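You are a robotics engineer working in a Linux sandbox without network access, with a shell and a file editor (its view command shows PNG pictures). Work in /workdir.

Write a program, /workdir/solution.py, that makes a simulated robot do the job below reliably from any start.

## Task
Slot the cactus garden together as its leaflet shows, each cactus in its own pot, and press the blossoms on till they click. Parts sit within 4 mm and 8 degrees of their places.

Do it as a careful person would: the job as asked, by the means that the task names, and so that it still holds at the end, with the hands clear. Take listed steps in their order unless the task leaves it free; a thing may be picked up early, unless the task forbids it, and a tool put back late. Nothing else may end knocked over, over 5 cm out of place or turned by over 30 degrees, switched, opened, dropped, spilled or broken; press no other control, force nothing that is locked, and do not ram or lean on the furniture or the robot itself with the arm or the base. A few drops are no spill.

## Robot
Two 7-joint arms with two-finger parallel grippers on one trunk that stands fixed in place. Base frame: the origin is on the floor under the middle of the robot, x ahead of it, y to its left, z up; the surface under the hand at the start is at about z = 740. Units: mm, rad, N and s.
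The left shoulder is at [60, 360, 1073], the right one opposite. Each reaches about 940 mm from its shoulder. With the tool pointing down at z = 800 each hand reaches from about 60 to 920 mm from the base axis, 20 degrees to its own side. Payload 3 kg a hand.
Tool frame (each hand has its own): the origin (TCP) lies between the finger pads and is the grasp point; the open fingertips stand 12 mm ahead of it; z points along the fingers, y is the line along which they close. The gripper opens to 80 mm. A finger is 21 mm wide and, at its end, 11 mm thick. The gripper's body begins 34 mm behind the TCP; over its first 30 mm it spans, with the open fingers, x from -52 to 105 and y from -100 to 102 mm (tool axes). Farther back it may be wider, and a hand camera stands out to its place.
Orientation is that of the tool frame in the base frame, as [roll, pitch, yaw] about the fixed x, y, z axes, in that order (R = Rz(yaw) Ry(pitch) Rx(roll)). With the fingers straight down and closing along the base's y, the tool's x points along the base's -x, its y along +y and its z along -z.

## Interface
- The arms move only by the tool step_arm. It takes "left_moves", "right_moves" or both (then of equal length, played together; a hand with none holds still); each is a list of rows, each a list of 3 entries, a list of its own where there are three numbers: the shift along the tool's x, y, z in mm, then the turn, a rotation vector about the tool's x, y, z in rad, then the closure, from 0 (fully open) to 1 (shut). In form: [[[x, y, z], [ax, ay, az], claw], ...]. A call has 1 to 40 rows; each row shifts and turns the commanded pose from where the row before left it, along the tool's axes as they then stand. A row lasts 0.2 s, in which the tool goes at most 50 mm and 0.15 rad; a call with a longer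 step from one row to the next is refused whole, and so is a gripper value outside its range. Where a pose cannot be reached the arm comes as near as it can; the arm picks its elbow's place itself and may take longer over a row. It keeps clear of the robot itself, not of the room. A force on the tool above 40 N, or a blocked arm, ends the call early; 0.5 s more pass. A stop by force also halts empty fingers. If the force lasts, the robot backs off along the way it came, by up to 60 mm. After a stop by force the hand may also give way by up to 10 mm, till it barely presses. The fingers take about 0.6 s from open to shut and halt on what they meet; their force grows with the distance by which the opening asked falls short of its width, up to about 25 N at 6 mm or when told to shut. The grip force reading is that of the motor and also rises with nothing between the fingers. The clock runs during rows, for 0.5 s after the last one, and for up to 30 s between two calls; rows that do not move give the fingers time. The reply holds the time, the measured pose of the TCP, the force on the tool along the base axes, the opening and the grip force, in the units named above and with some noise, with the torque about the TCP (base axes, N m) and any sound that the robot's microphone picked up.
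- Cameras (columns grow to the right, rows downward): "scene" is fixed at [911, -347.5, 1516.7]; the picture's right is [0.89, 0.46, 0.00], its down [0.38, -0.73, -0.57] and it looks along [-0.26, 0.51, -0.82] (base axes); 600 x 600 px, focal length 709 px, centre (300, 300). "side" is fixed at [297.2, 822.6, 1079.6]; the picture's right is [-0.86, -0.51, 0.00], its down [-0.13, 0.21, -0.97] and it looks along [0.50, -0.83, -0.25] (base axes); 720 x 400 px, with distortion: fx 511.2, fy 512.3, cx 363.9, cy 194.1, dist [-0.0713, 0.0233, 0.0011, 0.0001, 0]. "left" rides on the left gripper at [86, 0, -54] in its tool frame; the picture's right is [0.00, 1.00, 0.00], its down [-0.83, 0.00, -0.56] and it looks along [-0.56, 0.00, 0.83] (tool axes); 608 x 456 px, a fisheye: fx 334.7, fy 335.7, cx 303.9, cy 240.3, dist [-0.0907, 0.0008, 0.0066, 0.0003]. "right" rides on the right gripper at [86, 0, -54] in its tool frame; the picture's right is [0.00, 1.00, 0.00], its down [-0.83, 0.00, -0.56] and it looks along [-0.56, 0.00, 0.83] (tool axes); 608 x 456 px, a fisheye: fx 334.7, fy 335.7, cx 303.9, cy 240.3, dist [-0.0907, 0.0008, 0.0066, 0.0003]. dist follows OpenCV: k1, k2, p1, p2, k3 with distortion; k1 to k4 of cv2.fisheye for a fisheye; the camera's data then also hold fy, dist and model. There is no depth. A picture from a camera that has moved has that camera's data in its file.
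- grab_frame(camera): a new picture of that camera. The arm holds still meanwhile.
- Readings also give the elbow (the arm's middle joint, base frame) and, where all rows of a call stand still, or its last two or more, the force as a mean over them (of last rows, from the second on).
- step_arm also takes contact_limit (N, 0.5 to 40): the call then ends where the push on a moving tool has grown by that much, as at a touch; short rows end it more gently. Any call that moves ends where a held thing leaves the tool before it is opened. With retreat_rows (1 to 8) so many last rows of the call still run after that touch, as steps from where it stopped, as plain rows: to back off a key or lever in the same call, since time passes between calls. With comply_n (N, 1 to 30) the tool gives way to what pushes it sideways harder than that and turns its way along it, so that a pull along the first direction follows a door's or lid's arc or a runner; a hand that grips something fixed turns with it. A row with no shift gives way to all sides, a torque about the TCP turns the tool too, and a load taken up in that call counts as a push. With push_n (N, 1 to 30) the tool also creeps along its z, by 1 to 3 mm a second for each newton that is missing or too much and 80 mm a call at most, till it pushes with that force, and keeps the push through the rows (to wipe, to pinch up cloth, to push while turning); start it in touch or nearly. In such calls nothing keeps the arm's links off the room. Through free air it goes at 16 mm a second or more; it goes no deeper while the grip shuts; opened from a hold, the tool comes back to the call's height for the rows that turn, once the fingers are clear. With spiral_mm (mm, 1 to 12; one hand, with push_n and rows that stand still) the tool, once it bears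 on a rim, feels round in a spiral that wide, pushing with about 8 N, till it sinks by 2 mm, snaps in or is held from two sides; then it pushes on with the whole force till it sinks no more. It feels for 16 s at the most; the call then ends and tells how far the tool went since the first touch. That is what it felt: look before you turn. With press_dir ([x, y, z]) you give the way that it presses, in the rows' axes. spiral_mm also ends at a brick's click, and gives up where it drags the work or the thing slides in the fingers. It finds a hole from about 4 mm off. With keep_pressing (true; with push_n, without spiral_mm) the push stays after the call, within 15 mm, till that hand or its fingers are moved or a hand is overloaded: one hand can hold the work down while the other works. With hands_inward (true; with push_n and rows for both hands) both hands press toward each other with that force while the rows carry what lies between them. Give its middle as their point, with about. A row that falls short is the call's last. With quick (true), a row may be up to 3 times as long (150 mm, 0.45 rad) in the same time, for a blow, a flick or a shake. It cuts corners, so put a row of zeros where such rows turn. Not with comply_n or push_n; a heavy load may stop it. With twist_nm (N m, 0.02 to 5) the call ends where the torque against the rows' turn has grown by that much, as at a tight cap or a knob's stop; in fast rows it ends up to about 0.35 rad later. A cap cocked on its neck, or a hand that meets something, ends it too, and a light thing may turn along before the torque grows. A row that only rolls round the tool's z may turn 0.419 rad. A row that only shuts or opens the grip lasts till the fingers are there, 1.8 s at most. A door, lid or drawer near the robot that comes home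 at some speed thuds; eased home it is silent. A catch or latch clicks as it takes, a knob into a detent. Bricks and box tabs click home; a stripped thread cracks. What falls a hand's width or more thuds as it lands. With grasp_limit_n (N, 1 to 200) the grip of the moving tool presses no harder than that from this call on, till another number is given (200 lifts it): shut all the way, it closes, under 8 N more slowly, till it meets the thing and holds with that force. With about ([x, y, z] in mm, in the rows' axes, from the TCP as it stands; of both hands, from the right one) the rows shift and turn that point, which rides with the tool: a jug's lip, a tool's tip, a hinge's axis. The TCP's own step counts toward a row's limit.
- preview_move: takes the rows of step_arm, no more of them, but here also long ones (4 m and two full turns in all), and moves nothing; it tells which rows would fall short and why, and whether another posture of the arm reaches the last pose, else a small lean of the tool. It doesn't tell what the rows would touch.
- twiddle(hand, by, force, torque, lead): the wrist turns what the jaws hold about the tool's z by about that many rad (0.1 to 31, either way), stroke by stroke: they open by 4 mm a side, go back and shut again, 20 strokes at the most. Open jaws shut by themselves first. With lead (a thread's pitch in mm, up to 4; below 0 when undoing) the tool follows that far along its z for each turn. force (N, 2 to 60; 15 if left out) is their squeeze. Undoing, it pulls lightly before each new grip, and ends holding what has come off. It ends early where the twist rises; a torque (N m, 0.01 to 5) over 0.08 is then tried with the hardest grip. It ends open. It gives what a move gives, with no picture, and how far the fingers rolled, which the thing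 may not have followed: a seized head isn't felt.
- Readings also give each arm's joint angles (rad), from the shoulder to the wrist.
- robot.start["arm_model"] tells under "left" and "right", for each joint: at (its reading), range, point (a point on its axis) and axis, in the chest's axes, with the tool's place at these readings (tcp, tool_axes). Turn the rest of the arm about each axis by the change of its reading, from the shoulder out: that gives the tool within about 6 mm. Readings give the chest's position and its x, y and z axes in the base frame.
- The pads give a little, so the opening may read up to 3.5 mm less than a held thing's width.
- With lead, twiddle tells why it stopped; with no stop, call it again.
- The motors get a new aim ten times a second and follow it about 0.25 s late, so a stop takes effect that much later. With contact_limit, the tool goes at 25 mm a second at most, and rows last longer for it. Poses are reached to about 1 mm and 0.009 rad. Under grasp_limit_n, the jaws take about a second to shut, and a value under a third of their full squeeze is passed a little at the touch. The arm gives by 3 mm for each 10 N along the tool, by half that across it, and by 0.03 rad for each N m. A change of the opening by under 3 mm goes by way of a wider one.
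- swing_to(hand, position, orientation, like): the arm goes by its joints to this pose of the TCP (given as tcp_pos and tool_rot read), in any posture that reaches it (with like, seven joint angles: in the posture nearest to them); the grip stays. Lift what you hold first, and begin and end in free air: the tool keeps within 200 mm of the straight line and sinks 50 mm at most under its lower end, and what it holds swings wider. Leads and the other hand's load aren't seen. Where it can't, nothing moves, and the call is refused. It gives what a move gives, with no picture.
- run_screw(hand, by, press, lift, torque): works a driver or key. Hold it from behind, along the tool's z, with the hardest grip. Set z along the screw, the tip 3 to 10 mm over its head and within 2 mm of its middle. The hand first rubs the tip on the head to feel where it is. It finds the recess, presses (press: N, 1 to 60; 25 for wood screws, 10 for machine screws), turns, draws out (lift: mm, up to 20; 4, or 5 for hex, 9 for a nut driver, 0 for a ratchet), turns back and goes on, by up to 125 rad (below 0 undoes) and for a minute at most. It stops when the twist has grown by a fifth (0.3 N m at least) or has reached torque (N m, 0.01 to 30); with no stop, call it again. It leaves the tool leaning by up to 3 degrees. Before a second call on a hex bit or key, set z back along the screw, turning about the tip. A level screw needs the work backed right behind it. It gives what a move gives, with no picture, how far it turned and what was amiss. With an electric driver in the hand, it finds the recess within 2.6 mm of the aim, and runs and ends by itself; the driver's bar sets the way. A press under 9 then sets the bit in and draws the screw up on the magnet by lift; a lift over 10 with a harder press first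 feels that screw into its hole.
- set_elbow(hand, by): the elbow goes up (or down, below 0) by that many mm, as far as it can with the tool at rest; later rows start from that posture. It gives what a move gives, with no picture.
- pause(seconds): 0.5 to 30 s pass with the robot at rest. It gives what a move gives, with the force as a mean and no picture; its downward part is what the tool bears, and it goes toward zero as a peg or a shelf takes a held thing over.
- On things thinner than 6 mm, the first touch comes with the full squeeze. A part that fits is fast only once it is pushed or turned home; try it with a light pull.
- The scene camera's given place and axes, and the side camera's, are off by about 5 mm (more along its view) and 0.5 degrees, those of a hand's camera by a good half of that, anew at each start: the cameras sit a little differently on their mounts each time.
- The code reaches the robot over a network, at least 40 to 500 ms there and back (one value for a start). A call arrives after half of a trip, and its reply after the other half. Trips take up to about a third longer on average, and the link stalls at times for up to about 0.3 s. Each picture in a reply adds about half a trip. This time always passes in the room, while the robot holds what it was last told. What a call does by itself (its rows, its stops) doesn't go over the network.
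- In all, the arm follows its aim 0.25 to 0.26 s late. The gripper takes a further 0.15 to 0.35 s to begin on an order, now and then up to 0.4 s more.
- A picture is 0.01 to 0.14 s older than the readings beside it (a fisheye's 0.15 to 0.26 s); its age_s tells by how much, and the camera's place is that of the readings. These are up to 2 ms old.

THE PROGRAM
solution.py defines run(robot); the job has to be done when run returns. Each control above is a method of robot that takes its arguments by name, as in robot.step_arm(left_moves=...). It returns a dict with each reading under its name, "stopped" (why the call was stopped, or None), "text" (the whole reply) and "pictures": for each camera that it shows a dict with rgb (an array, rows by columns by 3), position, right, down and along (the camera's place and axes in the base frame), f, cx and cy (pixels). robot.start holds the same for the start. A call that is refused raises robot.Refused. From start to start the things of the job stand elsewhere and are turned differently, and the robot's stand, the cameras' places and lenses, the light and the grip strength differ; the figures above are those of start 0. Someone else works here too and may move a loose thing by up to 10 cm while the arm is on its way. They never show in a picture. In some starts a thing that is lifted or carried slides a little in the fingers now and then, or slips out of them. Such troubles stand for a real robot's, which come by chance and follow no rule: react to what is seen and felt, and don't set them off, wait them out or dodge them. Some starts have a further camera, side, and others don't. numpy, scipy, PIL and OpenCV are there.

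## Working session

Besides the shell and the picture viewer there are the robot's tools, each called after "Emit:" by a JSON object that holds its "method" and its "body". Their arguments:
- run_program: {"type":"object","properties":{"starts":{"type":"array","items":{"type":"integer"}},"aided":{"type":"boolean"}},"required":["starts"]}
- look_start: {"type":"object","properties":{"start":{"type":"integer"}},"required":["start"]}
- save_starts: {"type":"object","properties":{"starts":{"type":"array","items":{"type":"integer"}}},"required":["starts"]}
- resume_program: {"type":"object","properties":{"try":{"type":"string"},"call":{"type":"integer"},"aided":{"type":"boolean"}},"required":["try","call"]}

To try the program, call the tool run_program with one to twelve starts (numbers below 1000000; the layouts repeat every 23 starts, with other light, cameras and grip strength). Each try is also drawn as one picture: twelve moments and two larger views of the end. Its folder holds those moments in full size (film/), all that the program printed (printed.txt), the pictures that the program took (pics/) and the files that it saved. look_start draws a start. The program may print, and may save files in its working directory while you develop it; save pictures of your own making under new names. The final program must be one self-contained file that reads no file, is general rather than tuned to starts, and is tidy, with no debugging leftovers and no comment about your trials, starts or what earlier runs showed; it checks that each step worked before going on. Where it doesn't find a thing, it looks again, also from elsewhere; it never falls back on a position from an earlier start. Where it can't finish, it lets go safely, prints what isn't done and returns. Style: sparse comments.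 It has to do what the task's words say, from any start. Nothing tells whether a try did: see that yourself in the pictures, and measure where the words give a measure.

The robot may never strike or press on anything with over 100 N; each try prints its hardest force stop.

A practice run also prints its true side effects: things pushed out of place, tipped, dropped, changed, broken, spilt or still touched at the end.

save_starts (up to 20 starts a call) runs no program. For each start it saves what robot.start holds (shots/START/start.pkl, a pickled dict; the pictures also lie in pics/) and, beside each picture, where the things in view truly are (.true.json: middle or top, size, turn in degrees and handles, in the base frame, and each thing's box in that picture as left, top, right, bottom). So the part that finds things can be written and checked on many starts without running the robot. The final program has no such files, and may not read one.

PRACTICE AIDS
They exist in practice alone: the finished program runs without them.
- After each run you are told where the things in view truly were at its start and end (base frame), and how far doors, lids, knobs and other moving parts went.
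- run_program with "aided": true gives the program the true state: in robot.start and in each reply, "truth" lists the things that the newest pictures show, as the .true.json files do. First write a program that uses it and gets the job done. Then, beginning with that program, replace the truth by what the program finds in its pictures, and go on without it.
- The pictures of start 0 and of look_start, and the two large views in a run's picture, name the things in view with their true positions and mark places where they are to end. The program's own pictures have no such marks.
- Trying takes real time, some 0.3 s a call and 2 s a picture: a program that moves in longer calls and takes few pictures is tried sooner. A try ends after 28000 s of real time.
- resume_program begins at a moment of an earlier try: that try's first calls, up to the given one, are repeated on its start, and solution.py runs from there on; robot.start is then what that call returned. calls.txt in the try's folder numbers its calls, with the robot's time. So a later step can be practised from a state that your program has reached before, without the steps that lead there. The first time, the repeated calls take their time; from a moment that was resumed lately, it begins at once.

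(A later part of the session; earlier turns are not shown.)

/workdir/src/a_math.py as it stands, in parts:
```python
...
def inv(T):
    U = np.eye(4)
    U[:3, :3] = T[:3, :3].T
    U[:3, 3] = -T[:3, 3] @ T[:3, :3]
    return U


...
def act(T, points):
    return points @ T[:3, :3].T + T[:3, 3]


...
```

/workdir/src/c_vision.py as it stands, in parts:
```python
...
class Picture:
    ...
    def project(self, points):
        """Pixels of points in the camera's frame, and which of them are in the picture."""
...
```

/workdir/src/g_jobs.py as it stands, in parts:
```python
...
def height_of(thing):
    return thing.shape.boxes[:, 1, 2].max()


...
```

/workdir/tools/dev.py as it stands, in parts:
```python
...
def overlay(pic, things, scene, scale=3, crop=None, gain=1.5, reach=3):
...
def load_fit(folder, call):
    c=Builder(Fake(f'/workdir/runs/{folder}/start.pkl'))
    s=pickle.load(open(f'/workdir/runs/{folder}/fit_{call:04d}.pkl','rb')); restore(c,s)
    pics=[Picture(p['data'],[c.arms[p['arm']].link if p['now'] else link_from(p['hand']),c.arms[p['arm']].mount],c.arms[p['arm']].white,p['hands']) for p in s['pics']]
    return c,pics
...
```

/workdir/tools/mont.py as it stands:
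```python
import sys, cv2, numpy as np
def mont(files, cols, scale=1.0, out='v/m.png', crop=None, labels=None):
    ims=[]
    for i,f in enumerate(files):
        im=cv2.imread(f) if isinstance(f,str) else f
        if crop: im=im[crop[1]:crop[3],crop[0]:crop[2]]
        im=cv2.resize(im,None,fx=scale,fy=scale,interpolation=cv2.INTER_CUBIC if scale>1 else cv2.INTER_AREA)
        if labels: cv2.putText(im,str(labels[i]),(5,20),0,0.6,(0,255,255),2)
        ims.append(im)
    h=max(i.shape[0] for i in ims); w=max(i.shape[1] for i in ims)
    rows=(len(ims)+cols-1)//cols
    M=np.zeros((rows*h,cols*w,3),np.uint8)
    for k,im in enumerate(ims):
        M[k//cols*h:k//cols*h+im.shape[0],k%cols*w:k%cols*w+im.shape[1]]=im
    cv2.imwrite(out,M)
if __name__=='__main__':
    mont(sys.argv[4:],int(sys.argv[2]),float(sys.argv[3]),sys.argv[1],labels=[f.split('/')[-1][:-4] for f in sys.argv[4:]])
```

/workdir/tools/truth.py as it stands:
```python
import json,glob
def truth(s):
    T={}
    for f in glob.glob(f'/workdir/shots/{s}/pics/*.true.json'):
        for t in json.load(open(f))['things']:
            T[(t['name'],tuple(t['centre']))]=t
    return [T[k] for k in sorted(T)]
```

```bash
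cd /workdir; cat > /tmp/p4.py <<'E'
exec(open('/workdir/tools/dev.py').read())
run=sys.argv[1]; best={}
for f in sorted(glob.glob(f'/workdir/runs/{run}/fit_*.pkl')):
    c,pics=load_fit(run,int(f[-8:-4]))
    held=[a.held for a in c.arms if a.held]
    if not held or len(pics)<2: continue
    t=held[0]; p=pics[1]
    best[t.name]=(c,p,t)
ims=[]
for n in sys.argv[2].split(','):
    c,p,t=best[n]; h=height_of(t)
    pts=p.project(act(inv(p.pose)@t.pose,t.shape.edges[:,:3]))[0]; uv=(pts.min(0)+pts.max(0))/2; r=max(30,np.ptp(pts,axis=0).max()/2+12)
    x,y=max(0,uv[0]-r),min(max(0,uv[1]-r),456-2*r)
    ims.append(overlay(p,[t]+([c.things[x] for x in c.things if x.startswith('pegged') and 'rack' not in x] if 'blossom' in n else []),c.scene,290/r,(x,y,x+2*r,y+2*r),gain=1.6)[::-1,::-1])
mont(ims,3,1,'/workdir/v/a.png')
E
python3 /tmp/p4.py 017_start0 "broad tall,broad paddle,broad round,pegged tall,pegged paddle,pegged round"
```

```text
(no output)
```

View /workdir/v/a.png

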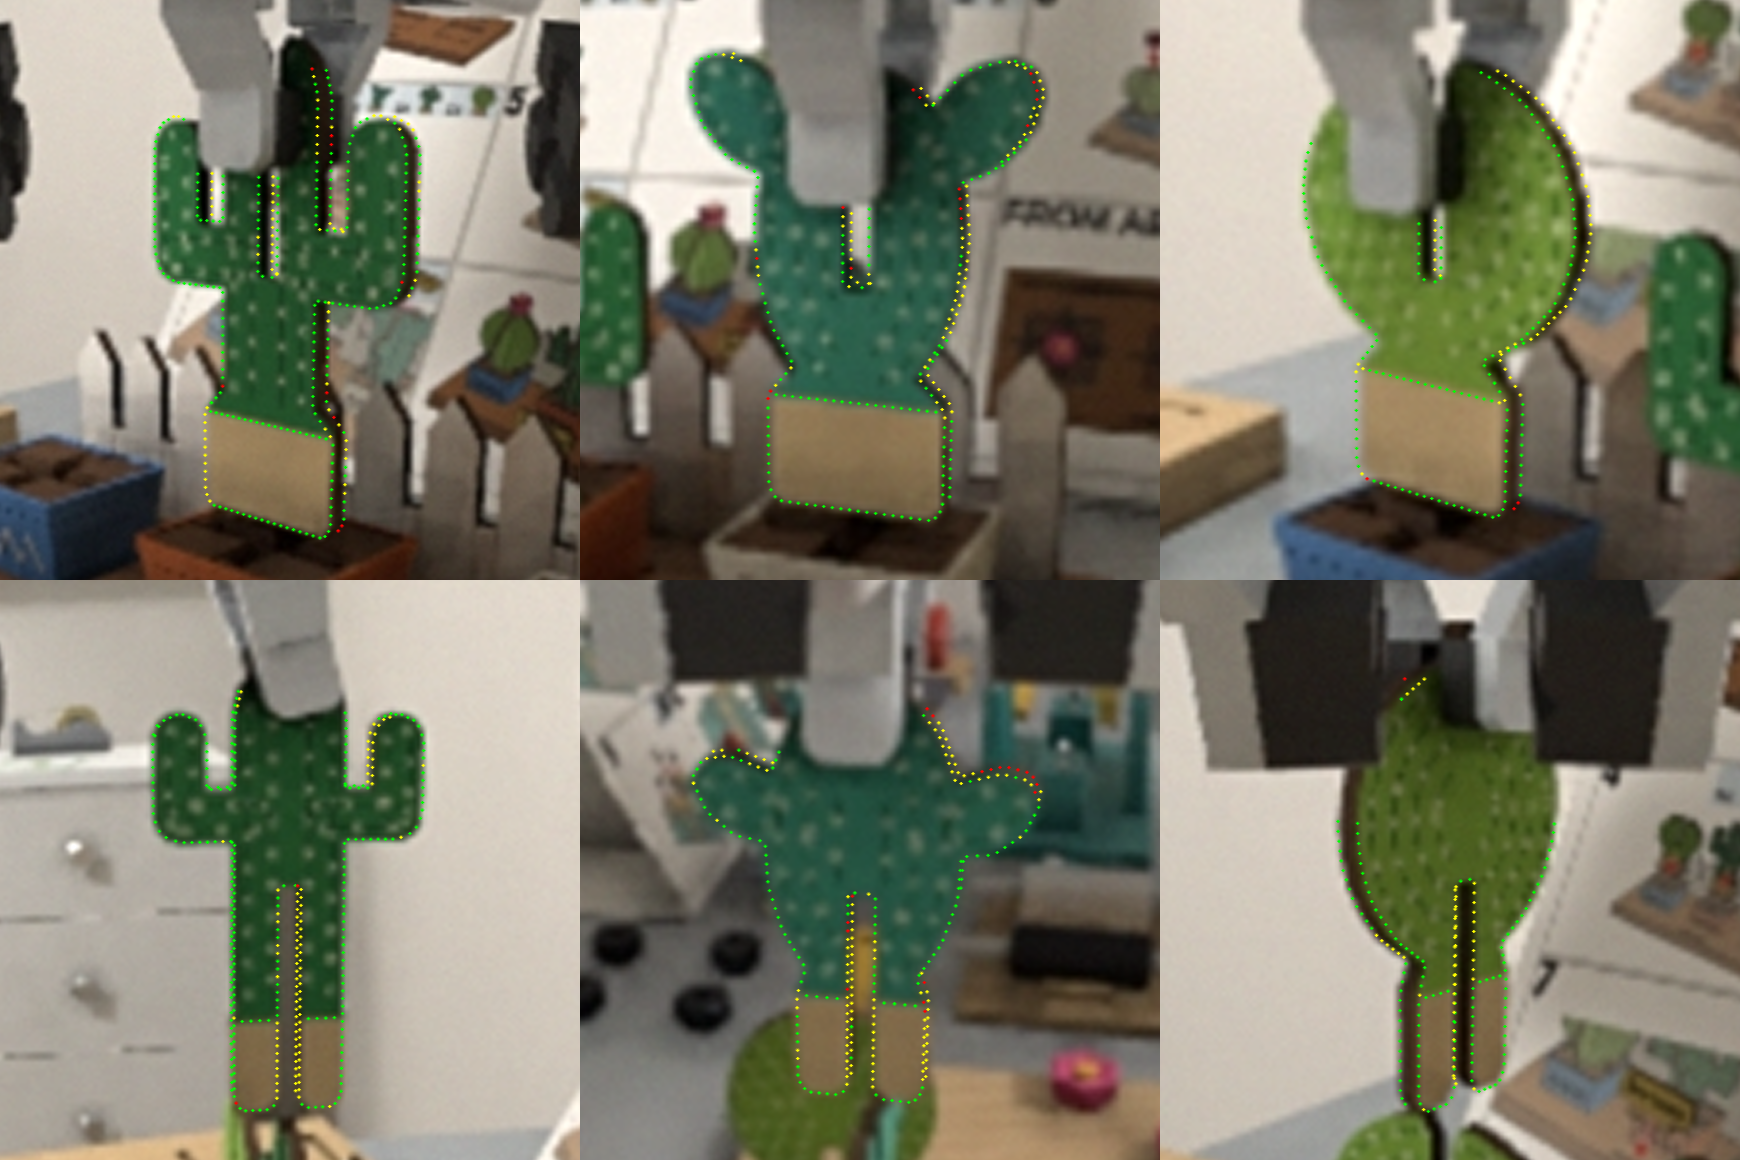

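```bash
cd /workdir; ls; wc -l src/*.py exp/*.py tools/*; cat src/a_math.py src/b_shapes.py
```

```text
exp
pics
runs
shots
solution.py
src
start0
tools
v
   64 src/a_math.py
  201 src/b_shapes.py
  302 src/c_vision.py
  209 src/d_arm.py
  172 src/e_cell.py
   92 src/f_survey.py
  141 src/g_jobs.py
  154 src/h_work.py
   93 exp/dbg.py
   22 exp/e1.py
   28 exp/e2.py
   36 exp/e3.py
    7 exp/e4.py
   15 exp/e5.py
   10 exp/e6.py
    5 exp/e7.py
   57 exp/lib0.py
    3 tools/build.sh
   63 tools/cam.py
   41 tools/dev.py
   10 tools/joints.py
   17 tools/mont.py
   18 tools/offline.py
   40 tools/paramfit.py
   14 tools/show.py
    7 tools/truth.py
    2 tools/use.sh
 1823 total
"""Assembles the cactus garden: one hand carries each part, the other hand's camera watches."""
import itertools

import cv2
import numpy as np
from scipy.spatial.transform import Rotation

# ---------------------------------------------------------------- poses (4 x 4, mm)


def shift(x=0.0, y=0.0, z=0.0):
    T = np.eye(4)
    T[:3, 3] = x, y, z
    return T


def twist(d):
    T = shift(*d[:3])
    T[:3, :3] = Rotation.from_rotvec(d[3:]).as_matrix()
    return T


def turn(axis, degrees):
    return twist(np.radians(degrees) * np.eye(6)[3 + "xyz".index(axis)])


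def inv(T):
    U = np.eye(4)
    U[:3, :3] = T[:3, :3].T
    U[:3, 3] = -T[:3, 3] @ T[:3, :3]
    return U


def between(A, B):
    """Shift and rotation vector that lead from A to B, in A's axes."""
    D = inv(A) @ B
    return np.r_[D[:3, 3], Rotation.from_matrix(D[:3, :3]).as_rotvec()]


def gap(A, B):
    d = between(A, B)
    return np.linalg.norm(d[:3]), np.degrees(np.linalg.norm(d[3:]))


def act(T, points):
    return points @ T[:3, :3].T + T[:3, 3]


def unit(v):
    return v / (np.linalg.norm(v, axis=-1, keepdims=True) + 1e-12)


def heading(T):
    return np.degrees(np.arctan2(T[1, 0] - T[0, 1], T[0, 0] + T[1, 1]))


def lattice(*axes):
    return np.array(list(itertools.product(*axes)), float)


def spaced(a, b, step):
    return np.linspace(a, b, int(np.ceil(abs(b - a) / step)) + 1)


# ---------------------------------------------------------------- what the things look like

# log(R/G), log(B/G), least and greatest brightness against the table's
COLOURS = {
    "board": (0.33, -0.37, 0.25, 1.1), "pine": (0.15, -0.25, 0.45, 1.5),
    "soil": (0.24, -0.18, 0.2, 0.75), "white": (0.02, -0.02, 0.7, 2.8),
    "pink": (0.66, 0.16, 0.3, 1.4),
    "orange": (0.48, -0.29, 0.2, 1.1), "cream": (0.06, -0.09, 0.4, 2.0),
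    "blue": (-0.28, 0.31, 0.2, 1.2), "round": (-0.25, -0.74, 0.25, 1.3),
    "paddle": (-0.66, -0.13, 0.2, 1.2), "tall": (-0.61, -0.42, 0.15, 1.0),
    "yellow": (0.13, -0.60, 0.3, 1.8), "tan": (0.20, -0.35, 0.35, 1.8),
    "cut": (0.27, -0.22, 0.1, 0.75), "hole": None, "any": None,
}
COLOUR = {name: i for i, name in enumerate(COLOURS)}
X, Y, Z = np.eye(3)
PLY = 5.0

# half outlines (across, up) of the flat parts, from the middle of the foot
OUTLINES = {
    "broad tall": [
        (0, 0), (18, 0), (20, 3), (20, 24), (14, 30), (14, 55), (30, 55), (35.3, 57.2),
        (37.5, 62.5), (37.5, 89.5), (35.3, 94.8), (30, 97), (24.7, 94.8), (22.5, 89.5), (22.5, 71),
        (14, 71), (14, 101), (12.1, 108), (7.5, 113), (2.9, 115), (2.9, 59), (0, 59)],
    "broad paddle": [
        (0, 0), (18, 0), (20, 3), (20, 24), (14, 31), (19, 39), (22, 49), (23, 60), (22, 72),
        (29, 75), (35, 82), (38, 91), (36, 96), (31, 97.5), (23, 95), (15.5, 87), (10, 93),
        (2.9, 96), (2.9, 49), (0, 49)],
    "broad round": [
        (0, 0), (18, 0), (20, 3), (20, 24), (13.5, 31.5), (22.5, 37), (30.3, 45), (34, 53), (35, 60),
        (34, 67), (30.3, 75), (22.5, 83), (13.4, 87.7), (2.9, 90), (2.9, 45.5), (0, 45.5)],
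    "pegged tall": [
        (0, 58.5), (2.9, 58.5), (2.9, 2), (4.5, 0), (12, 0), (14, 3), (14, 24), (13.7, 70), (27, 70),
        (31.6, 71.9), (33.5, 76.5), (33.5, 95.5), (31.6, 100), (27, 102), (22.4, 100), (20.5, 95.5),
        (20.5, 83), (13.7, 83), (13.7, 101), (12, 108), (7.5, 113), (2.75, 115), (2.75, 122),
        (1.5, 124), (0, 124)],
    "pegged paddle": [
        (0, 49), (2.9, 49), (2.9, 2), (4.5, 0), (12, 0), (14, 3), (14, 24), (12, 30.5), (17, 39),
        (20, 49), (20.5, 59), (27, 60), (33, 65), (36, 72), (33.5, 76.5), (28, 77.5), (19, 74.5),
        (15, 85), (9, 92), (2.75, 95), (2.75, 102), (1.5, 104), (0, 104)],
    "pegged round": [
        (0, 46), (2.9, 46), (2.9, 2), (4.5, 0), (12, 0), (14, 3), (14, 24), (12, 31), (20, 36.5),
        (26.8, 44.5), (30, 52), (31, 59.5), (30, 67), (26.8, 74.5), (20, 82.5), (12, 87.2),
        (2.75, 89.4), (2.75, 96), (1.5, 98), (0, 98)],
    "sign": [
        (0, 0), (18, 0), (20, 2), (20, 10), (31, 10), (33, 12), (33, 29), (31, 31), (0, 31)],
    "fence": [(0, 0), (98, 0), (100, 2), (100, 10), (123, 10)] + [
        p for c in range(115, -1, -23)
        for p in ((c + 8, 58), (c, 68), (c - 8, 58), (c - 8, 36), (c - 15, 36)) if p[0] >= 0],
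}


class Shape:
    """Edges, coloured surface samples and solid boxes of a rigid thing, in its own frame."""

    def __init__(self, boxes, step=2.5):
        self.boxes, self.step, self.mask = np.array(boxes, float), step, None
        self.edges = np.zeros((0, 15))  # point, tangent, normals and colours left and right, rounded
        self.skin = np.zeros((0, 8))    # point, normal, colour, weight
        grids = [lattice(*[spaced(a, b, 2 * step) for a, b in zip(*box)]) for box in self.boxes]
        self.hull = np.vstack([g[(g[:, None] == box).any((1, 2))] for g, box in zip(grids, self.boxes)])

    def line(self, a, b, left, right, colours, rounded=False):
        n = max(1, round(np.linalg.norm(b - a) / self.step))
        points = a + (np.arange(n)[:, None] + 0.5) / n * (b - a)
        rest = np.r_[unit(b - a), unit(left), unit(right), [COLOUR[c] for c in colours], rounded]
        self.edges = np.vstack([self.edges, np.c_[points, np.tile(rest, (n, 1))]])

    def rim(self, corners, normal, face, side, flat=False):
        """A closed border with the face on its left."""
        for a, b in zip(corners, np.roll(corners, -1, 0)):
            if np.linalg.norm(b - a) > 0.9:
                colour = face((a + b) / 2) if callable(face) else face
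                self.line(a, b, normal, normal if flat else np.cross(b - a, normal), (colour, side))

    def paint(self, points, normal, colour, weight=1.0):
        rest = np.r_[normal, COLOUR[colour], weight / len(points)]
        self.skin = np.vstack([self.skin, np.c_[points, np.tile(rest, (len(points), 1))]])

    def covers(self, points):
        cells = np.rint((points[..., 1:] + (130, 10)) * 4).astype(int)
        return self.mask[cells[..., 1].clip(0, 559), cells[..., 0].clip(0, 1039)]


def rectangle(dx, dy, z, x=0.0, y=0.0):
    return np.array([(1, -1, 0), (1, 1, 0), (-1, 1, 0), (-1, -1, 0)]) * (dx / 2, dy / 2, 0) + (x, y, z)


def border(corners, step):
    return np.vstack([np.linspace(a, b, int(np.linalg.norm(b - a) / step) + 1, endpoint=False)
                      for a, b in zip(corners, np.roll(corners, -1, 0))])


def plate_shape(name, colour, tab):
    half = np.array(OUTLINES[name], float)
    outline = np.vstack([half, half[::-1] * (-1, 1)])
    width, height = half.max(0)
    s = Shape([[(-PLY / 2, -width, 0), (PLY / 2, width, height)]], 4.0 if width > 60 else 2.0)
    image = np.zeros((560, 1040), np.uint8)
    cv2.fillPoly(image, [np.rint((outline + (130, 10)) * 4).astype(np.int32)], 1)
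    depth = (cv2.distanceTransform(image, cv2.DIST_L2, 3)
             - cv2.distanceTransform(1 - image, cv2.DIST_L2, 3)) / 4
    s.mask = depth
    s.hull = s.hull[s.covers(s.hull) > -1]
    pitch = max(4.0, np.sqrt(width * height) / 8)
    grid = lattice([0], np.arange(-width - 8, width + 9, pitch), np.arange(tab + 3, height + 9, pitch))
    inside = s.covers(grid)
    for sign in (1, -1):
        corners = np.c_[np.full(len(outline), sign * PLY / 2), outline * (sign, 1)]
        s.rim(corners, sign * X, lambda p: colour if p[2] > tab else "tan", "cut")
        foot = half[np.abs(half[:, 1] - tab) < 0.1, 0].min() - 1
        start = 4.0 if name.startswith("pegged") else 0.0
        for a, b in ((-foot, -start), (start, foot)):
            s.line(np.array([sign * PLY / 2, sign * a, tab]), np.array([sign * PLY / 2, sign * b, tab]),
                   sign * X, sign * X, (colour, "tan"))
        s.paint(grid[inside > 1.5] + sign * X * PLY / 2, sign * X, colour)
        s.paint(grid[(inside < -4) & (inside > -10)] + sign * X * PLY / 2, sign * X, colour, -0.6)
    s.hull = np.vstack([s.hull, s.edges[::2, :3]])
    return s


POT = (45.0, 53.0, 32.0)
POT_FOOT = (37.8, 48.1)


def octagon(dx, dy, z, corner=1.3):
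    corners = rectangle(dx, dy, z)
    return np.array([c + corner * unit(corners[(i + k) % 4] - c) for i, c in enumerate(corners) for k in (-1, 1)])


def pot_shape(colour):
    dx, dy, h = POT
    s = Shape([[(-dx / 2, -dy / 2, h - 5), (dx / 2, dy / 2, h)],
               [(-POT_FOOT[0] / 2, -POT_FOOT[1] / 2, 0), (POT_FOOT[0] / 2, POT_FOOT[1] / 2, h)]])
    top, band, foot = octagon(46.1, 54, 32.65), octagon(43.3, 51.7, 26), octagon(*POT_FOOT, 0)
    sides = unit(np.cross(np.roll(top, -1, 0) - top, Z))
    walls = unit(sides - Z / 12)
    for i, j in zip(range(-1, 7), range(8)):
        s.line(foot[j], band[j], walls[i], walls[j], (colour, colour), True)
        if i % 2:
            s.line(top[i], top[j], Z, sides[i], (colour, colour), True)
            s.line(foot[j], foot[i], -Z, walls[i], ("any", colour), True)
            wall = [top[i] + f * (top[j] - top[i]) - sides[i] * (0.5 + d / 10) - d * Z
                    for f in (0.13, 0.38, 0.62, 0.87) for d in (4, 13, 22)]
            s.paint(np.array(wall), sides[i], colour, 0.7)
    s.rim(octagon(42.5, 50.5, 32.4, 0.6), Z, "soil", colour, flat=True)
    s.paint(lattice([-16, -9, 9, 16], [-20, -10, 10, 20], [h]), Z, "soil")
    s.paint(border(rectangle(dx + 14, dy + 14, h), 12), Z, "soil", -0.7)
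    return s


BOARD = (110.0, 270.0, 16.0)
POCKETS = {"blue": 88.0, "orange": 0.0, "cream": -88.0}
SLOT_OFFSET, BEVEL = 44.0, 0.6


def block_shape(dx, dy, h, colour="pine"):
    s = Shape([[(-dx / 2, -dy / 2, 0), (dx / 2, dy / 2, h)]], 4.0)
    s.rim(rectangle(dx, dy, h - BEVEL), Z, colour, colour)
    s.paint(border(rectangle(dx - 12, dy - 12, h), 22), Z, colour)
    s.paint(border(rectangle(dx + 26, dy + 26, h), 28), Z, colour, -0.8)
    return s


def board_shape():
    s, h = block_shape(*BOARD, "board"), BOARD[2] - BEVEL
    holes = [rectangle(40.7, 50.4, h, 0, y) for y in POCKETS.values()]
    for hole in holes + [rectangle(5.8, 201, h, SLOT_OFFSET), rectangle(5.8, 41, h, -SLOT_OFFSET)]:
        s.rim(hole[::-1], Z, "board", "hole")
    return s


def blossom_shape():
    s = Shape([[(-9, -9, 0), (9, 9, 14)], [(-11, -12.5, 6), (11, 12.5, 13)]], 1.5)
    a = np.radians(np.arange(0, 360, 10))
    ring = np.c_[np.sin(-a), np.cos(a), 0 * a]
    s.rim(ring * (10.3 + 2.4 * np.abs(np.cos(3 * a)))[:, None] + 13 * Z, Z, "pink", "pink")
    for a, b in zip(ring[::2] * 4, np.roll(ring[::2] * 4, -1, 0)):
        s.line(a + 14 * Z, b + 14 * Z, Z, Z, ("yellow", "pink"))
    s.paint(ring[::4] * 7.5 + 13 * Z, Z, "pink")
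    s.paint(ring[::4] * 21 + 13 * Z, Z, "pink", -0.6)
    return s


def leaflet_shape():
    """The sheet lies in z = 0 and rises along x from its lower edge; its stand is a wedge."""
    s = Shape([[(0, -210, -4), (306, 210, 0)]], 6.0)
    sides = lattice(spaced(0, 300, 12), (-210, 210), spaced(-270, 0, 12))
    s.hull = np.vstack([s.hull, sides[(sides[:, 2] > -1.75 * sides[:, 0]) & (sides[:, 2] > 0.58 * sides[:, 0] - 240)]])
    return s


def hand_boxes(opening):
    boxes = [[(-24, -102, -48), (24, 102, -34)], [(-31, -102, -105), (31, 102, -48)],
             [(-52, -17, -82), (-30, 17, -45)], [(70, -22, -84), (110, 22, -48)],
             [(30, -9, -98), (78, 9, -66)], [(-48, -48, -270), (48, 48, -105)]]
    for side, (thick, back, front) in itertools.product((1, -1), ((14, -2, 12), (20, -12, -2), (27, -34, -12))):
        a, b = sorted((side * opening / 2, side * (opening / 2 + thick)))
        boxes.append([(-10.5, a, back), (10.5, b, front)])
    return np.array(boxes, float)
```

```bash
cd /workdir; cat src/c_vision.py src/d_arm.py
```

```text
# ---------------------------------------------------------------- finding things in pictures


def spread(mm, degrees):
    return np.r_[np.ones(3) * mm, np.radians(np.ones(3) * degrees)]


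class Link:
    """An uncertain pose: the estimate, and the prior's mean and deviation along its own axes."""

    def __init__(self, pose, sigma):
        self.set(pose, sigma)

    def set(self, pose, sigma=None):
        self.pose, self.mean = pose.copy(), pose.copy()
        if sigma is not None:
            self.sigma = sigma


def compose(chain):
    T = np.eye(4)
    for link in chain:
        T = T @ link.pose
    return T


class Thing:
    def __init__(self, name, shape, pose=None):
        self.name, self.shape, self.carrier = name, shape, None
        self.link = Link(np.eye(4) if pose is None else pose, spread(3, 3))

    @property
    def chain(self):
        return (self.carrier.chain if self.carrier else []) + [self.link]

    @property
    def pose(self):
        return compose(self.chain)

    def put(self, pose, sigma=None, carrier=None):
        """Sets the pose in the room; from now on the thing rides on the carrier, a hand or a thing."""
        self.carrier = carrier
        self.link.set(inv(compose(carrier.chain)) @ pose if carrier else pose, sigma)


def white_point(rgb):
    """Chroma and brightness of the grey things that fill most of a picture."""
    pixels = rgb[::3, ::3].reshape(-1, 3).astype(float)
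    pixels = pixels[(pixels.min(1) > 50) & (pixels.max(1) < 245)]
    logs = np.log(pixels + 4)
    chroma, centre = logs[:, (0, 2)] - logs[:, 1:2], np.zeros(2)
    for radius in np.repeat([0.25, 0.15, 0.1, 0.07, 0.05], 4):
        near = np.linalg.norm(chroma - centre, axis=1) < radius
        centre = chroma[near].mean(0)
    return centre, np.median(pixels[near].mean(1))


class Picture:
    def __init__(self, data, chain, white, hands):
        self.chain, self.hands, self.data = chain, hands, data
        self.rgb = cv2.GaussianBlur(data["rgb"].astype(np.float32), (0, 0), 0.6)
        logs = np.log(self.rgb + 4)
        self.chroma = logs[..., (0, 2)] - logs[..., 1:2] - white[0].astype(np.float32)
        self.light = np.log((self.rgb.max(2) + self.rgb.mean(2) + 2) / (2 * np.float32(white[1])))
        self.maps = {}

    @property
    def pose(self):
        return compose(self.chain)

    def likeness(self, colour):
        if colour not in self.maps:
            red, blue, dim, bright = list(COLOURS.values())[colour]
            centre = np.float32([red, blue])
            size = np.linalg.norm(centre)
            off = self.chroma - centre
            along = off @ unit(centre)
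            across = (off ** 2).sum(2) - along ** 2
            along = np.where(along > 0, along / (0.06 + 0.5 * size), along / (0.05 + 0.25 * size))
            beyond = np.maximum(0, np.maximum(np.log(dim) - self.light, self.light - np.log(bright)))
            cost = along ** 2 + across / (0.05 + 0.13 * size) ** 2 + (beyond / 0.15) ** 2
            self.maps[colour] = np.exp(-cost / 2).astype(np.float32)
        return self.maps[colour]

    def project(self, points):
        """Pixels of points in the camera's frame, and which of them are in the picture."""
        d, (k1, k2, k3, k4) = self.data, map(float, self.data["dist"])
        r = np.hypot(points[..., 0], points[..., 1]) + 1e-9
        angle = np.arctan2(r, points[..., 2])
        a = np.minimum(angle, 1.4) ** 2
        scale = angle * (1 + a * (k1 + a * (k2 + a * (k3 + a * k4)))) / r
        u, v = points[..., 0] * scale * d["f"] + d["cx"], points[..., 1] * scale * d["fy"] + d["cy"]
        rows, columns = self.light.shape
        return np.stack([u, v], -1), (angle < 1.02) & (u > 4) & (v > 4) & (u < columns - 5) & (v < rows - 5)


def hidden(eye, points, hands, things, own=None):
    """Which world points lie behind a hand or one of the things, seen from the eye."""
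    blocked = np.zeros(len(points), bool)
    solids = [(pose, boxes, None) for pose, boxes in hands]
    for pose, boxes, thing in solids + [(t.pose, t.shape.boxes, t) for t in things]:
        flat = thing is not None and thing.shape.mask is not None
        if thing is not None and thing is own and not flat:
            continue
        back = inv(pose)
        start = act(back, points)
        rays = act(back, eye) - start + 1e-9
        margin = np.array([-1.5, 1.5] if thing is None else [0, 0])[:, None, None]
        cuts = (boxes[:, :, None] + margin - start) / rays
        near, far = cuts.min(1).max(-1), cuts.max(1).min(-1)
        near = np.maximum(near, 0.6 / np.linalg.norm(rays, axis=1))
        hit = ((near < far) & (far < 1)).any(0)
        if flat and hit.any():
            along = np.linspace(near[0, hit], far[0, hit], 12)[..., None]
            depth = thing.shape.covers(start[hit] + along * rays[hit])
            hit[hit] = (depth > (0.5 if thing is own else -0.7)).any(0)
        blocked |= hit
    return blocked


def sample(image, uv):
    uv = uv.astype(np.float32)
    return cv2.remap(image, uv[..., 0], uv[..., 1], cv2.INTER_LINEAR, borderMode=cv2.BORDER_REPLICATE)


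def colour_match(pictures, shape, poses, most=200):
    """How well the pictures show the shape's colours, for each of many poses."""
    total, count = np.zeros(len(poses)), np.zeros(len(poses))
    stride = len(shape.skin) // most + 1
    skin = shape.skin[np.random.default_rng(0).permutation(len(shape.skin))[::stride]].astype(np.float32)
    for picture in pictures:
        local = (inv(picture.pose) @ poses).astype(np.float32)
        turned = local[:, :3, :3].transpose(0, 2, 1)
        points = skin[:, :3] @ turned + local[:, None, :3, 3]
        towards = unit((turned @ -local[:, :3, 3:])[..., 0])
        uv, seen = picture.project(points)
        weight = seen * np.clip(3 * towards @ skin[:, 3:6].T - 0.3, 0, 1) * skin[:, 7] * stride
        for colour in np.unique(skin[:, 6]):
            of = skin[:, 6] == colour
            total += (sample(picture.likeness(int(colour)), uv[:, of]) * weight[:, of]).sum(1)
        count += weight.clip(0).sum(1)
    return total / (count + 0.3)


def brighter(pictures, inside, outside, poses):
    """How much brighter the inside points look than their partners, for each of many poses."""
    total, count = np.zeros(len(poses)), np.zeros(len(poses))
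    for picture in pictures:
        local = inv(picture.pose) @ poses
        (a, seen), (b, _) = (picture.project(points @ local[:, :3, :3].transpose(0, 2, 1) + local[:, None, :3, 3])
                             for points in (inside, outside))
        total += (seen * np.clip(sample(picture.light, a) - sample(picture.light, b), -0.3, 0.3)).sum(1)
        count += seen.sum(1)
    return total / (count + len(inside) / 2) / 0.3


def search(pictures, shape, centre, extent, rest, keep=4):
    """Places round the centre where the shape, resting like rest, best matches the colours."""
    def poses(places):
        T = np.tile(np.eye(4), (len(places), 1, 1))
        T[:, :3, :3] = Rotation.from_euler("z", places[:, 2:]).as_matrix()
        T[:, :2, 3] = places[:, :2]
        return centre @ T @ rest

    rng = np.random.default_rng(0)
    limits = np.array([*extent, np.pi])
    places = rng.uniform(-limits, limits, (int(np.clip(np.prod(extent) / 5, 3000, 24000)), 3))
    score = colour_match(pictures, shape, poses(places), 30)
    for count, brood, stride in ((6 * keep, 60, (9, 9, 0.3)), (3 * keep, 60, (4, 4, 0.12)),
                                 (2 * keep, 60, (2, 2, 0.05)), (keep, 1, (0, 0, 0))):
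        chosen = []
        for i in np.argsort(-score)[:2000]:
            if len(chosen) < count and all(np.hypot(*(places[i] - c)[:2]) > 22 for c in chosen):
                chosen.append(places[i])
        noise = rng.normal(size=(len(chosen), brood, 3)) * stride
        noise[:, 0] = 0
        places = (np.array(chosen)[:, None] + noise).reshape(-1, 3)
        score = colour_match(pictures, shape, poses(places))
    return list(zip(poses(places), score))


class Sighting:
    """A thing's predicted edges in one picture, and the picture's edges beside each of them."""

    def __init__(self, picture, thing, scene, reach):
        self.picture, self.thing = picture, thing
        edges = thing.shape.edges
        camera = picture.pose
        local = inv(camera) @ thing.pose
        points = act(local, edges[:, :3])
        facing = -(edges[:, 6:12].reshape(-1, 2, 3) @ local[:3, :3].T * unit(points)[:, None]).sum(-1)
        uv, seen = picture.project(points)
        slope = np.stack([picture.project(points + 0.01 * e)[0] - uv for e in np.eye(3)], -1) / 0.01
        tangent = np.einsum("nij,nj->ni", slope, edges[:, 3:6] @ local[:3, :3].T)
        length = np.linalg.norm(tangent, axis=1)
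        hole = edges[:, 13] == COLOUR["hole"]
        outline = (facing.max(1) > 0) & (facing.min(1) < 0)
        seen &= np.where(edges[:, 14], outline, np.where(hole, facing[:, 0], facing.max(1)) > 0.08) & (length > 0.4)
        seen[seen] = ~hidden(camera[:3, 3], act(camera, points[seen]), picture.hands, scene, thing)
        self.count = seen.sum()
        if not self.count:
            return
        self.edges, self.uv, facing, hole = edges[seen], uv[seen], facing[seen], hole[seen]
        tangent = unit(tangent[seen])
        self.normal = tangent[:, ::-1] * (1, -1)
        self.points = act(camera, points[seen])
        self.gradient = np.einsum("ni,nij->nj", self.normal, slope[seen]) @ camera[:3, :3].T
        self.weight = np.minimum(1, length[seen] * thing.shape.step / 4)

        offsets = np.arange(-reach - 2, reach + 2.1, 0.5)
        line = self.uv[:, None] + offsets[:, None] * self.normal[:, None]
        profile = sum(sample(picture.rgb, line + k * tangent[:, None]) for k in (-1, 0, 1)) / 3
        change = profile[:, 4:-2] - profile[:, 2:-4]
        strength = np.linalg.norm(change, axis=2)
        before, here, after = strength[:, :-2], strength[:, 1:-1], strength[:, 2:]
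        contrast = here / (profile[:, 4:-4].mean(2) + 25)
        self.offsets = offsets[4:-4]
        self.found = self.offsets + 0.25 * (after - before) / np.maximum(2 * here - before - after, 1e-6)
        cue, cues = np.zeros(here.shape), np.zeros((self.count, 1))
        for side, part in ((0, slice(7, -1)), (1, slice(1, -7))):
            for colour in np.unique(self.edges[:, 12 + side]).astype(int):
                of = (self.edges[:, 12 + side] == colour) & (facing[:, side] > 0.15)
                if colour < COLOUR["hole"] and of.any():
                    cue[of] += sample(picture.likeness(colour), line[of][:, part])
                    cues[of] += 1
        cue = np.where(cues > 0, cue / np.maximum(cues, 1), 0.5)
        darker = np.where(hole[:, None] & (change[:, 1:-1].sum(2) < 0), 0.05, 1)
        peak = (here >= before) & (here > after)
        self.merit = peak * contrast ** 2 / (contrast ** 2 + 0.07 ** 2) * (0.25 + 0.75 * cue) * darker

    def jacobian(self, link):
        J = np.zeros((self.count, 6))
        for sign, chain in ((1, self.thing.chain), (-1, self.picture.chain)):
            if link in chain:
                frame = compose(chain[:chain.index(link) + 1])
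                g = self.gradient @ frame[:3, :3]
                J += sign * np.c_[g, np.cross(act(inv(frame), self.points), g)]
        return J

    def match(self, expected, tolerance):
        value = self.merit * np.exp(-0.5 * np.minimum(((self.found - expected[:, None]) / tolerance) ** 2, 60))
        best = np.arange(self.count), value.argmax(1)
        return np.where(value[best] > 0, self.found[best], expected), value[best]


def sightings(pictures, things, scene, reach):
    found = [Sighting(p, t, scene, reach) for p in pictures for t in things]
    return [s for s in found if s.count >= 4]


def align(pictures, things, scene, link, sigma, reach=14):
    """Coarse search for one link's pose, within about twice sigma."""
    seen = sightings(pictures, things, scene, reach)
    if not seen:
        return
    J = np.vstack([s.jacobian(link) for s in seen])
    merit = np.vstack([s.merit * s.weight[:, None] for s in seen]).astype(np.float32)
    keep = slice(None, None, len(J) // 500 + 1)
    J, merit = J[keep], merit[keep]
    rng = np.random.default_rng(0)
    tries = rng.normal(size=(3000, 6)) * sigma
    tries[0] = 0
    for blur, stride in ((3.5, 0.3), (2.5, 0.15), (2.0, 0.07), (1.5, 0.0)):
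        kernel = np.exp(-0.5 * (np.arange(-8, 9) / blur) ** 2)
        padded = np.pad(merit, ((0, 0), (9, 9)))
        table = np.max([np.roll(padded, k - 8, 1) * w for k, w in enumerate(kernel)], 0)
        cells = np.rint((tries @ J.T + reach) * 2 + 9).clip(0, table.shape[1] - 1).astype(int)
        score = table[np.arange(len(J)), cells].mean(1) - 0.002 * ((tries / sigma) ** 2).sum(1)
        best = tries[np.argsort(-score)[:30]]
        tries = np.vstack([best, np.repeat(best, 40, 0) + rng.normal(size=(1200, 6)) * sigma * stride])
    link.pose = link.pose @ twist(best[0])


def refine(pictures, things, scene, links, reaches=(5, 3, 2)):
    """Least-squares fit of the links to the pictures' edges; returns their remaining deviations."""
    stiffness = np.concatenate([link.sigma for link in links]) ** -2.0
    H = np.diag(stiffness)
    for reach in reaches:
        seen = sightings(pictures, things, scene, reach)
        rows = [np.hstack([s.jacobian(link) for link in links]) for s in seen]
        prior = np.concatenate([between(link.pose, link.mean) for link in links])
        step = np.zeros(len(prior))
        for tolerance in np.geomspace(reach / 2, max(0.7, reach / 4), 4):
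            H, b = np.diag(stiffness), stiffness * prior
            for s, J in zip(seen, rows):
                found, value = s.match(J @ step, tolerance)
                weighted = J.T * (s.weight * value)
                H += weighted @ J
                b = b + weighted @ found
            step = np.linalg.solve(H, b)
        for link, d in zip(links, step.reshape(-1, 6)):
            link.pose = link.pose @ twist(d)
    return np.sqrt(np.diag(np.linalg.inv(H))).reshape(-1, 6)


def agreement(pictures, thing, scene):
    """The share of the thing's visible edges that the pictures bear out, and how much is visible."""
    seen = sightings(pictures, [thing], scene, 2)
    amount = sum(s.weight.sum() for s in seen)
    return sum(s.weight @ s.match(np.zeros(s.count), 1.0)[1] for s in seen) / (amount + 5), amount


# ---------------------------------------------------------------- the arms

DOWN = turn("y", 180)
UPPER_ARM, FOREARM, HAND = np.array([(82.5, 0, 316), (-82.5, 0, 384), (-88, 0, 207)])


class Trouble(Exception):
    pass


def raised(T, by):
    return shift(z=by) @ T


def camera_pose(data):
    T = shift(*data["position"])
    T[:3, :3] = Rotation.from_matrix(np.column_stack([data["right"], data["down"], data["along"]])).as_matrix()
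    return T


def distance_to_boxes(points, boxes):
    if not len(points):
        return 100.0
    outside = np.maximum(boxes[:, None, 0] - points, points - boxes[:, None, 1])
    return (np.linalg.norm(outside.clip(0), axis=2) + outside.max(2).clip(None, 0)).min()


def straight(A, B, step, turn_step=0.13):
    """Poses along the straight way from A to B."""
    d = between(A, B)
    n = int(max(np.linalg.norm(d[:3]) / step, np.linalg.norm(d[3:]) / turn_step)) + 1
    return [A @ twist(d * (i + 1) / n) for i in range(n)]


def spin(axis, angles):
    """Rotation matrices about y (1) or z (2)."""
    R, i, j = np.zeros(np.shape(angles) + (3, 3)), (axis + 1) % 3, (axis + 2) % 3
    R[..., axis, axis], R[..., i, i], R[..., j, j] = 1, np.cos(angles), np.cos(angles)
    R[..., j, i], R[..., i, j] = np.sin(angles), -np.sin(angles)
    return R


class Joints:
    """An arm's kinematics. Angles count as in the left arm; times mirror they are this arm's readings."""

    def __init__(self, start, side):
        model = start["arm_model"][side]
        self.root = shift(*start["chest position"])
        self.root[:3, :3] = np.transpose(start["chest axes"])
        self.root = self.root @ shift(*model["point"][0])
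        self.mirror = np.ones(7) if side == "left" else np.array([-1, 1, -1, 1, -1, 1, -1])
        self.limits, self.known = np.sort(np.transpose(model["range"]) * self.mirror, 0), {}
        self.limits[0, 3] = 0.65  # the arm is nearly straight there

    def frames(self, q):
        """The elbow, the wrist and the tool's pose."""
        R = self.root[:3, :3] @ spin(2, -q[0]) @ spin(1, q[1]) @ spin(2, -q[2])
        elbow = self.root[:3, 3] + R @ UPPER_ARM
        R = R @ spin(1, q[3])
        wrist = elbow + R @ FOREARM
        R = R @ spin(2, -q[4]) @ spin(1, q[5])
        T = shift(*wrist + R @ HAND)
        T[:3, :3] = R @ spin(2, -q[6])
        return elbow, wrist, T

    def margin(self, q):
        return np.degrees(np.minimum(q - self.limits[0], self.limits[1] - q).min(-1))

    def solutions(self, T):
        """Joint angles that give the pose, for many angles of the last joint."""
        q7 = np.tile(np.linspace(*self.limits[:, 6], 200), 2)
        R = T[:3, :3] @ spin(2, q7)
        reach = T[:3, 3] @ R - HAND
        a, b = np.linalg.norm(UPPER_ARM), np.linalg.norm(FOREARM)
        with np.errstate(invalid="ignore"):
            q4 = np.arccos(((reach ** 2).sum(1) - a * a - b * b) / (2 * a * b)) + np.arccos(UPPER_ARM @ FOREARM / a / b)
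            span = UPPER_ARM @ spin(1, q4) + FOREARM
            q5 = np.arcsin(reach[:, 1] / span[:, 0])
        q5[200:] = np.copysign(np.pi, q5[200:]) - q5[200:]
        q6 = np.arctan2(span[:, 0] * np.cos(q5), span[:, 2]) - np.arctan2(reach[:, 0], reach[:, 2])
        R = R @ spin(1, -q6) @ spin(2, q5) @ spin(1, -q4)
        side = -np.sign(R[:, 2, 0])
        q1, q3 = -np.arctan2(side * R[:, 1, 2], side * R[:, 0, 2]), np.arctan(R[:, 2, 1] / R[:, 2, 0])
        return np.c_[q1, side * np.arccos(R[:, 2, 2].clip(-1, 1)), q3, q4, q5, q6, q7]

    def posture(self, T):
        """The angles for the pose with the elbow high and the joints far from their stops, or None."""
        key = T.round(2).tobytes()
            q = self.solutions(inv(self.root) @ T)
            q = q[(self.margin(q) > 2) & (np.abs(q[:, 2]) < 1.2)]
            cost = q[:, 2] ** 2 + (q[:, 4] / 2) ** 2 + 10 / np.minimum(self.margin(q), 30)
            self.known[key] = q[cost.argmin()] if len(q) else None

    def spheres(self, q):
        """Centres and radii that enclose the arm from the elbow on."""
        elbow, wrist, T = self.frames(q)
        hand = np.array([(0, y, -68, 48) for y in (-75, -38, 0, 38, 75)] + [
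            (90, 0, -66, 32), (0, 45, -12, 30), (0, -45, -12, 30), (0, 0, -135, 62), (0, 0, -210, 75)])
        return np.vstack([np.c_[act(T, hand[:, :3]), hand[:, 3]], np.c_[np.linspace(wrist, elbow, 7), np.full(7, 75)]])


class Arm:
    def __init__(self, robot, side):
        self.robot, self.side, self.sign = robot, side, 1 if side == "left" else -1
        self.reply, self.joints = robot.start, Joints(robot.start, side)
        self.shoulder = self.joints.root[:3, 3]
        self.opening, self.held, self.slip = self.width, None, Link(np.eye(4), spread(1, 1))
        self.arrive(self.reading)
        first = robot.start["pictures"][side]
        self.mount = Link(inv(self.pose) @ camera_pose(first), spread(3, 0.5))
        self.white = white_point(first["rgb"])

    @property
    def pose(self):
        return self.link.pose

    @property
    def chain(self):
        return [self.link, self.slip]

    @property
    def reading(self):
        T = shift(*self.reply[self.side + "_tcp_pos"])
        T[:3, :3] = Rotation.from_euler("xyz", self.reply[self.side + "_tool_rot"]).as_matrix()
        return T

    @property
    def angles(self):
        return self.joints.mirror * self.reply[self.side + "_joint angles"]

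    @property
    def width(self):
        return self.reply[self.side + "_gripper_width"]

    @property
    def force(self):
        return np.array(self.reply[self.side + "_force"])

    @property
    def boxes(self):
        return hand_boxes(self.width)

    def arrive(self, pose):
        self.link = Link(pose, spread(0.5, 0.15))

    def slack(self, T):
        """Degrees left to the nearest stop of a joint, or 0 out of reach."""
        q = self.joints.posture(T)
        return 0 if q is None else self.joints.margin(q)

    def spheres(self, T=None):
        return self.joints.spheres(self.angles if T is None else self.joints.posture(T))

    def rows(self, poses):
        closure = float(np.clip(1 - self.opening / 80, 0, 1))
        steps = [between(A, B) for A, B in zip([self.pose] + poses, poses)]
        return {self.side + "_moves": [[d[:3].tolist(), d[3:].tolist(), closure] for d in steps]}

    def reaches(self, target):
        return "fall short" not in self.robot.preview_move(**self.rows(straight(self.pose, target, 15)))["text"]

    def run(self, poses, **options):
        """Plays the poses as rows. Returns whether the hand got to the last one."""
        for first in range(0, len(poses), 40):
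            batch, start = poses[first:first + 40], self.pose
            self.reply = self.robot.step_arm(**self.rows(batch), **options)
            if self.reply["stopped"] or "out of reach" in self.reply["text"]:
                on_line = "on the row's line" in (self.reply["stopped"] or "")
                way = [T for A, B in zip([start] + batch, batch) for T in straight(A, B, 0.3)]
                nearest = min(way, key=lambda T: np.linalg.norm((T - self.reading)[:3, 3]))
                self.arrive(nearest if on_line else self.reading)
                return False
            self.settle(batch[-1], gap(start, batch[-1])[0])
        return True

    def settle(self, target, distance):
        """After a short move the commanded pose is more exact than the reading."""
        off, angle = gap(target, self.reading)
        trust = 0.3 * min(1, distance / 80) if off < 4 and angle < 1.2 else 0.6
        self.arrive(target @ twist(trust * between(target, self.reading)))

    def move(self, target, step=30, **options):
        pause = [] if "contact_limit" in options else [target] * 2
        return self.run(straight(self.pose, target, step) + pause, **options)

    def swing(self, target):
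        """Goes there by the joints. Returns False if the robot won't."""
        try:
            self.reply = self.robot.swing_to(
                hand=self.side, position=target[:3, 3].tolist(),
                orientation=Rotation.from_matrix(target[:3, :3]).as_euler("xyz").tolist(),
                like=(self.joints.posture(target) * self.joints.mirror).tolist())
        except self.robot.Refused as e:
            log("refused", str(e)[:200])
            return False
        if self.reply["stopped"]:
            self.arrive(self.reading)
            raise Trouble("the %s hand was stopped on its way: %s" % (self.side, self.reply["stopped"]))
        self.settle(target, 100)
        if np.abs(self.angles - self.joints.posture(target)).max() > 0.2 or gap(target, self.reading)[0] > 3.5: log("SWING", self.angles - self.joints.posture(target), gap(target, self.reading))
        return True

    def grip(self, opening, **options):
        self.opening = opening
        self.run([self.pose], **options)
```

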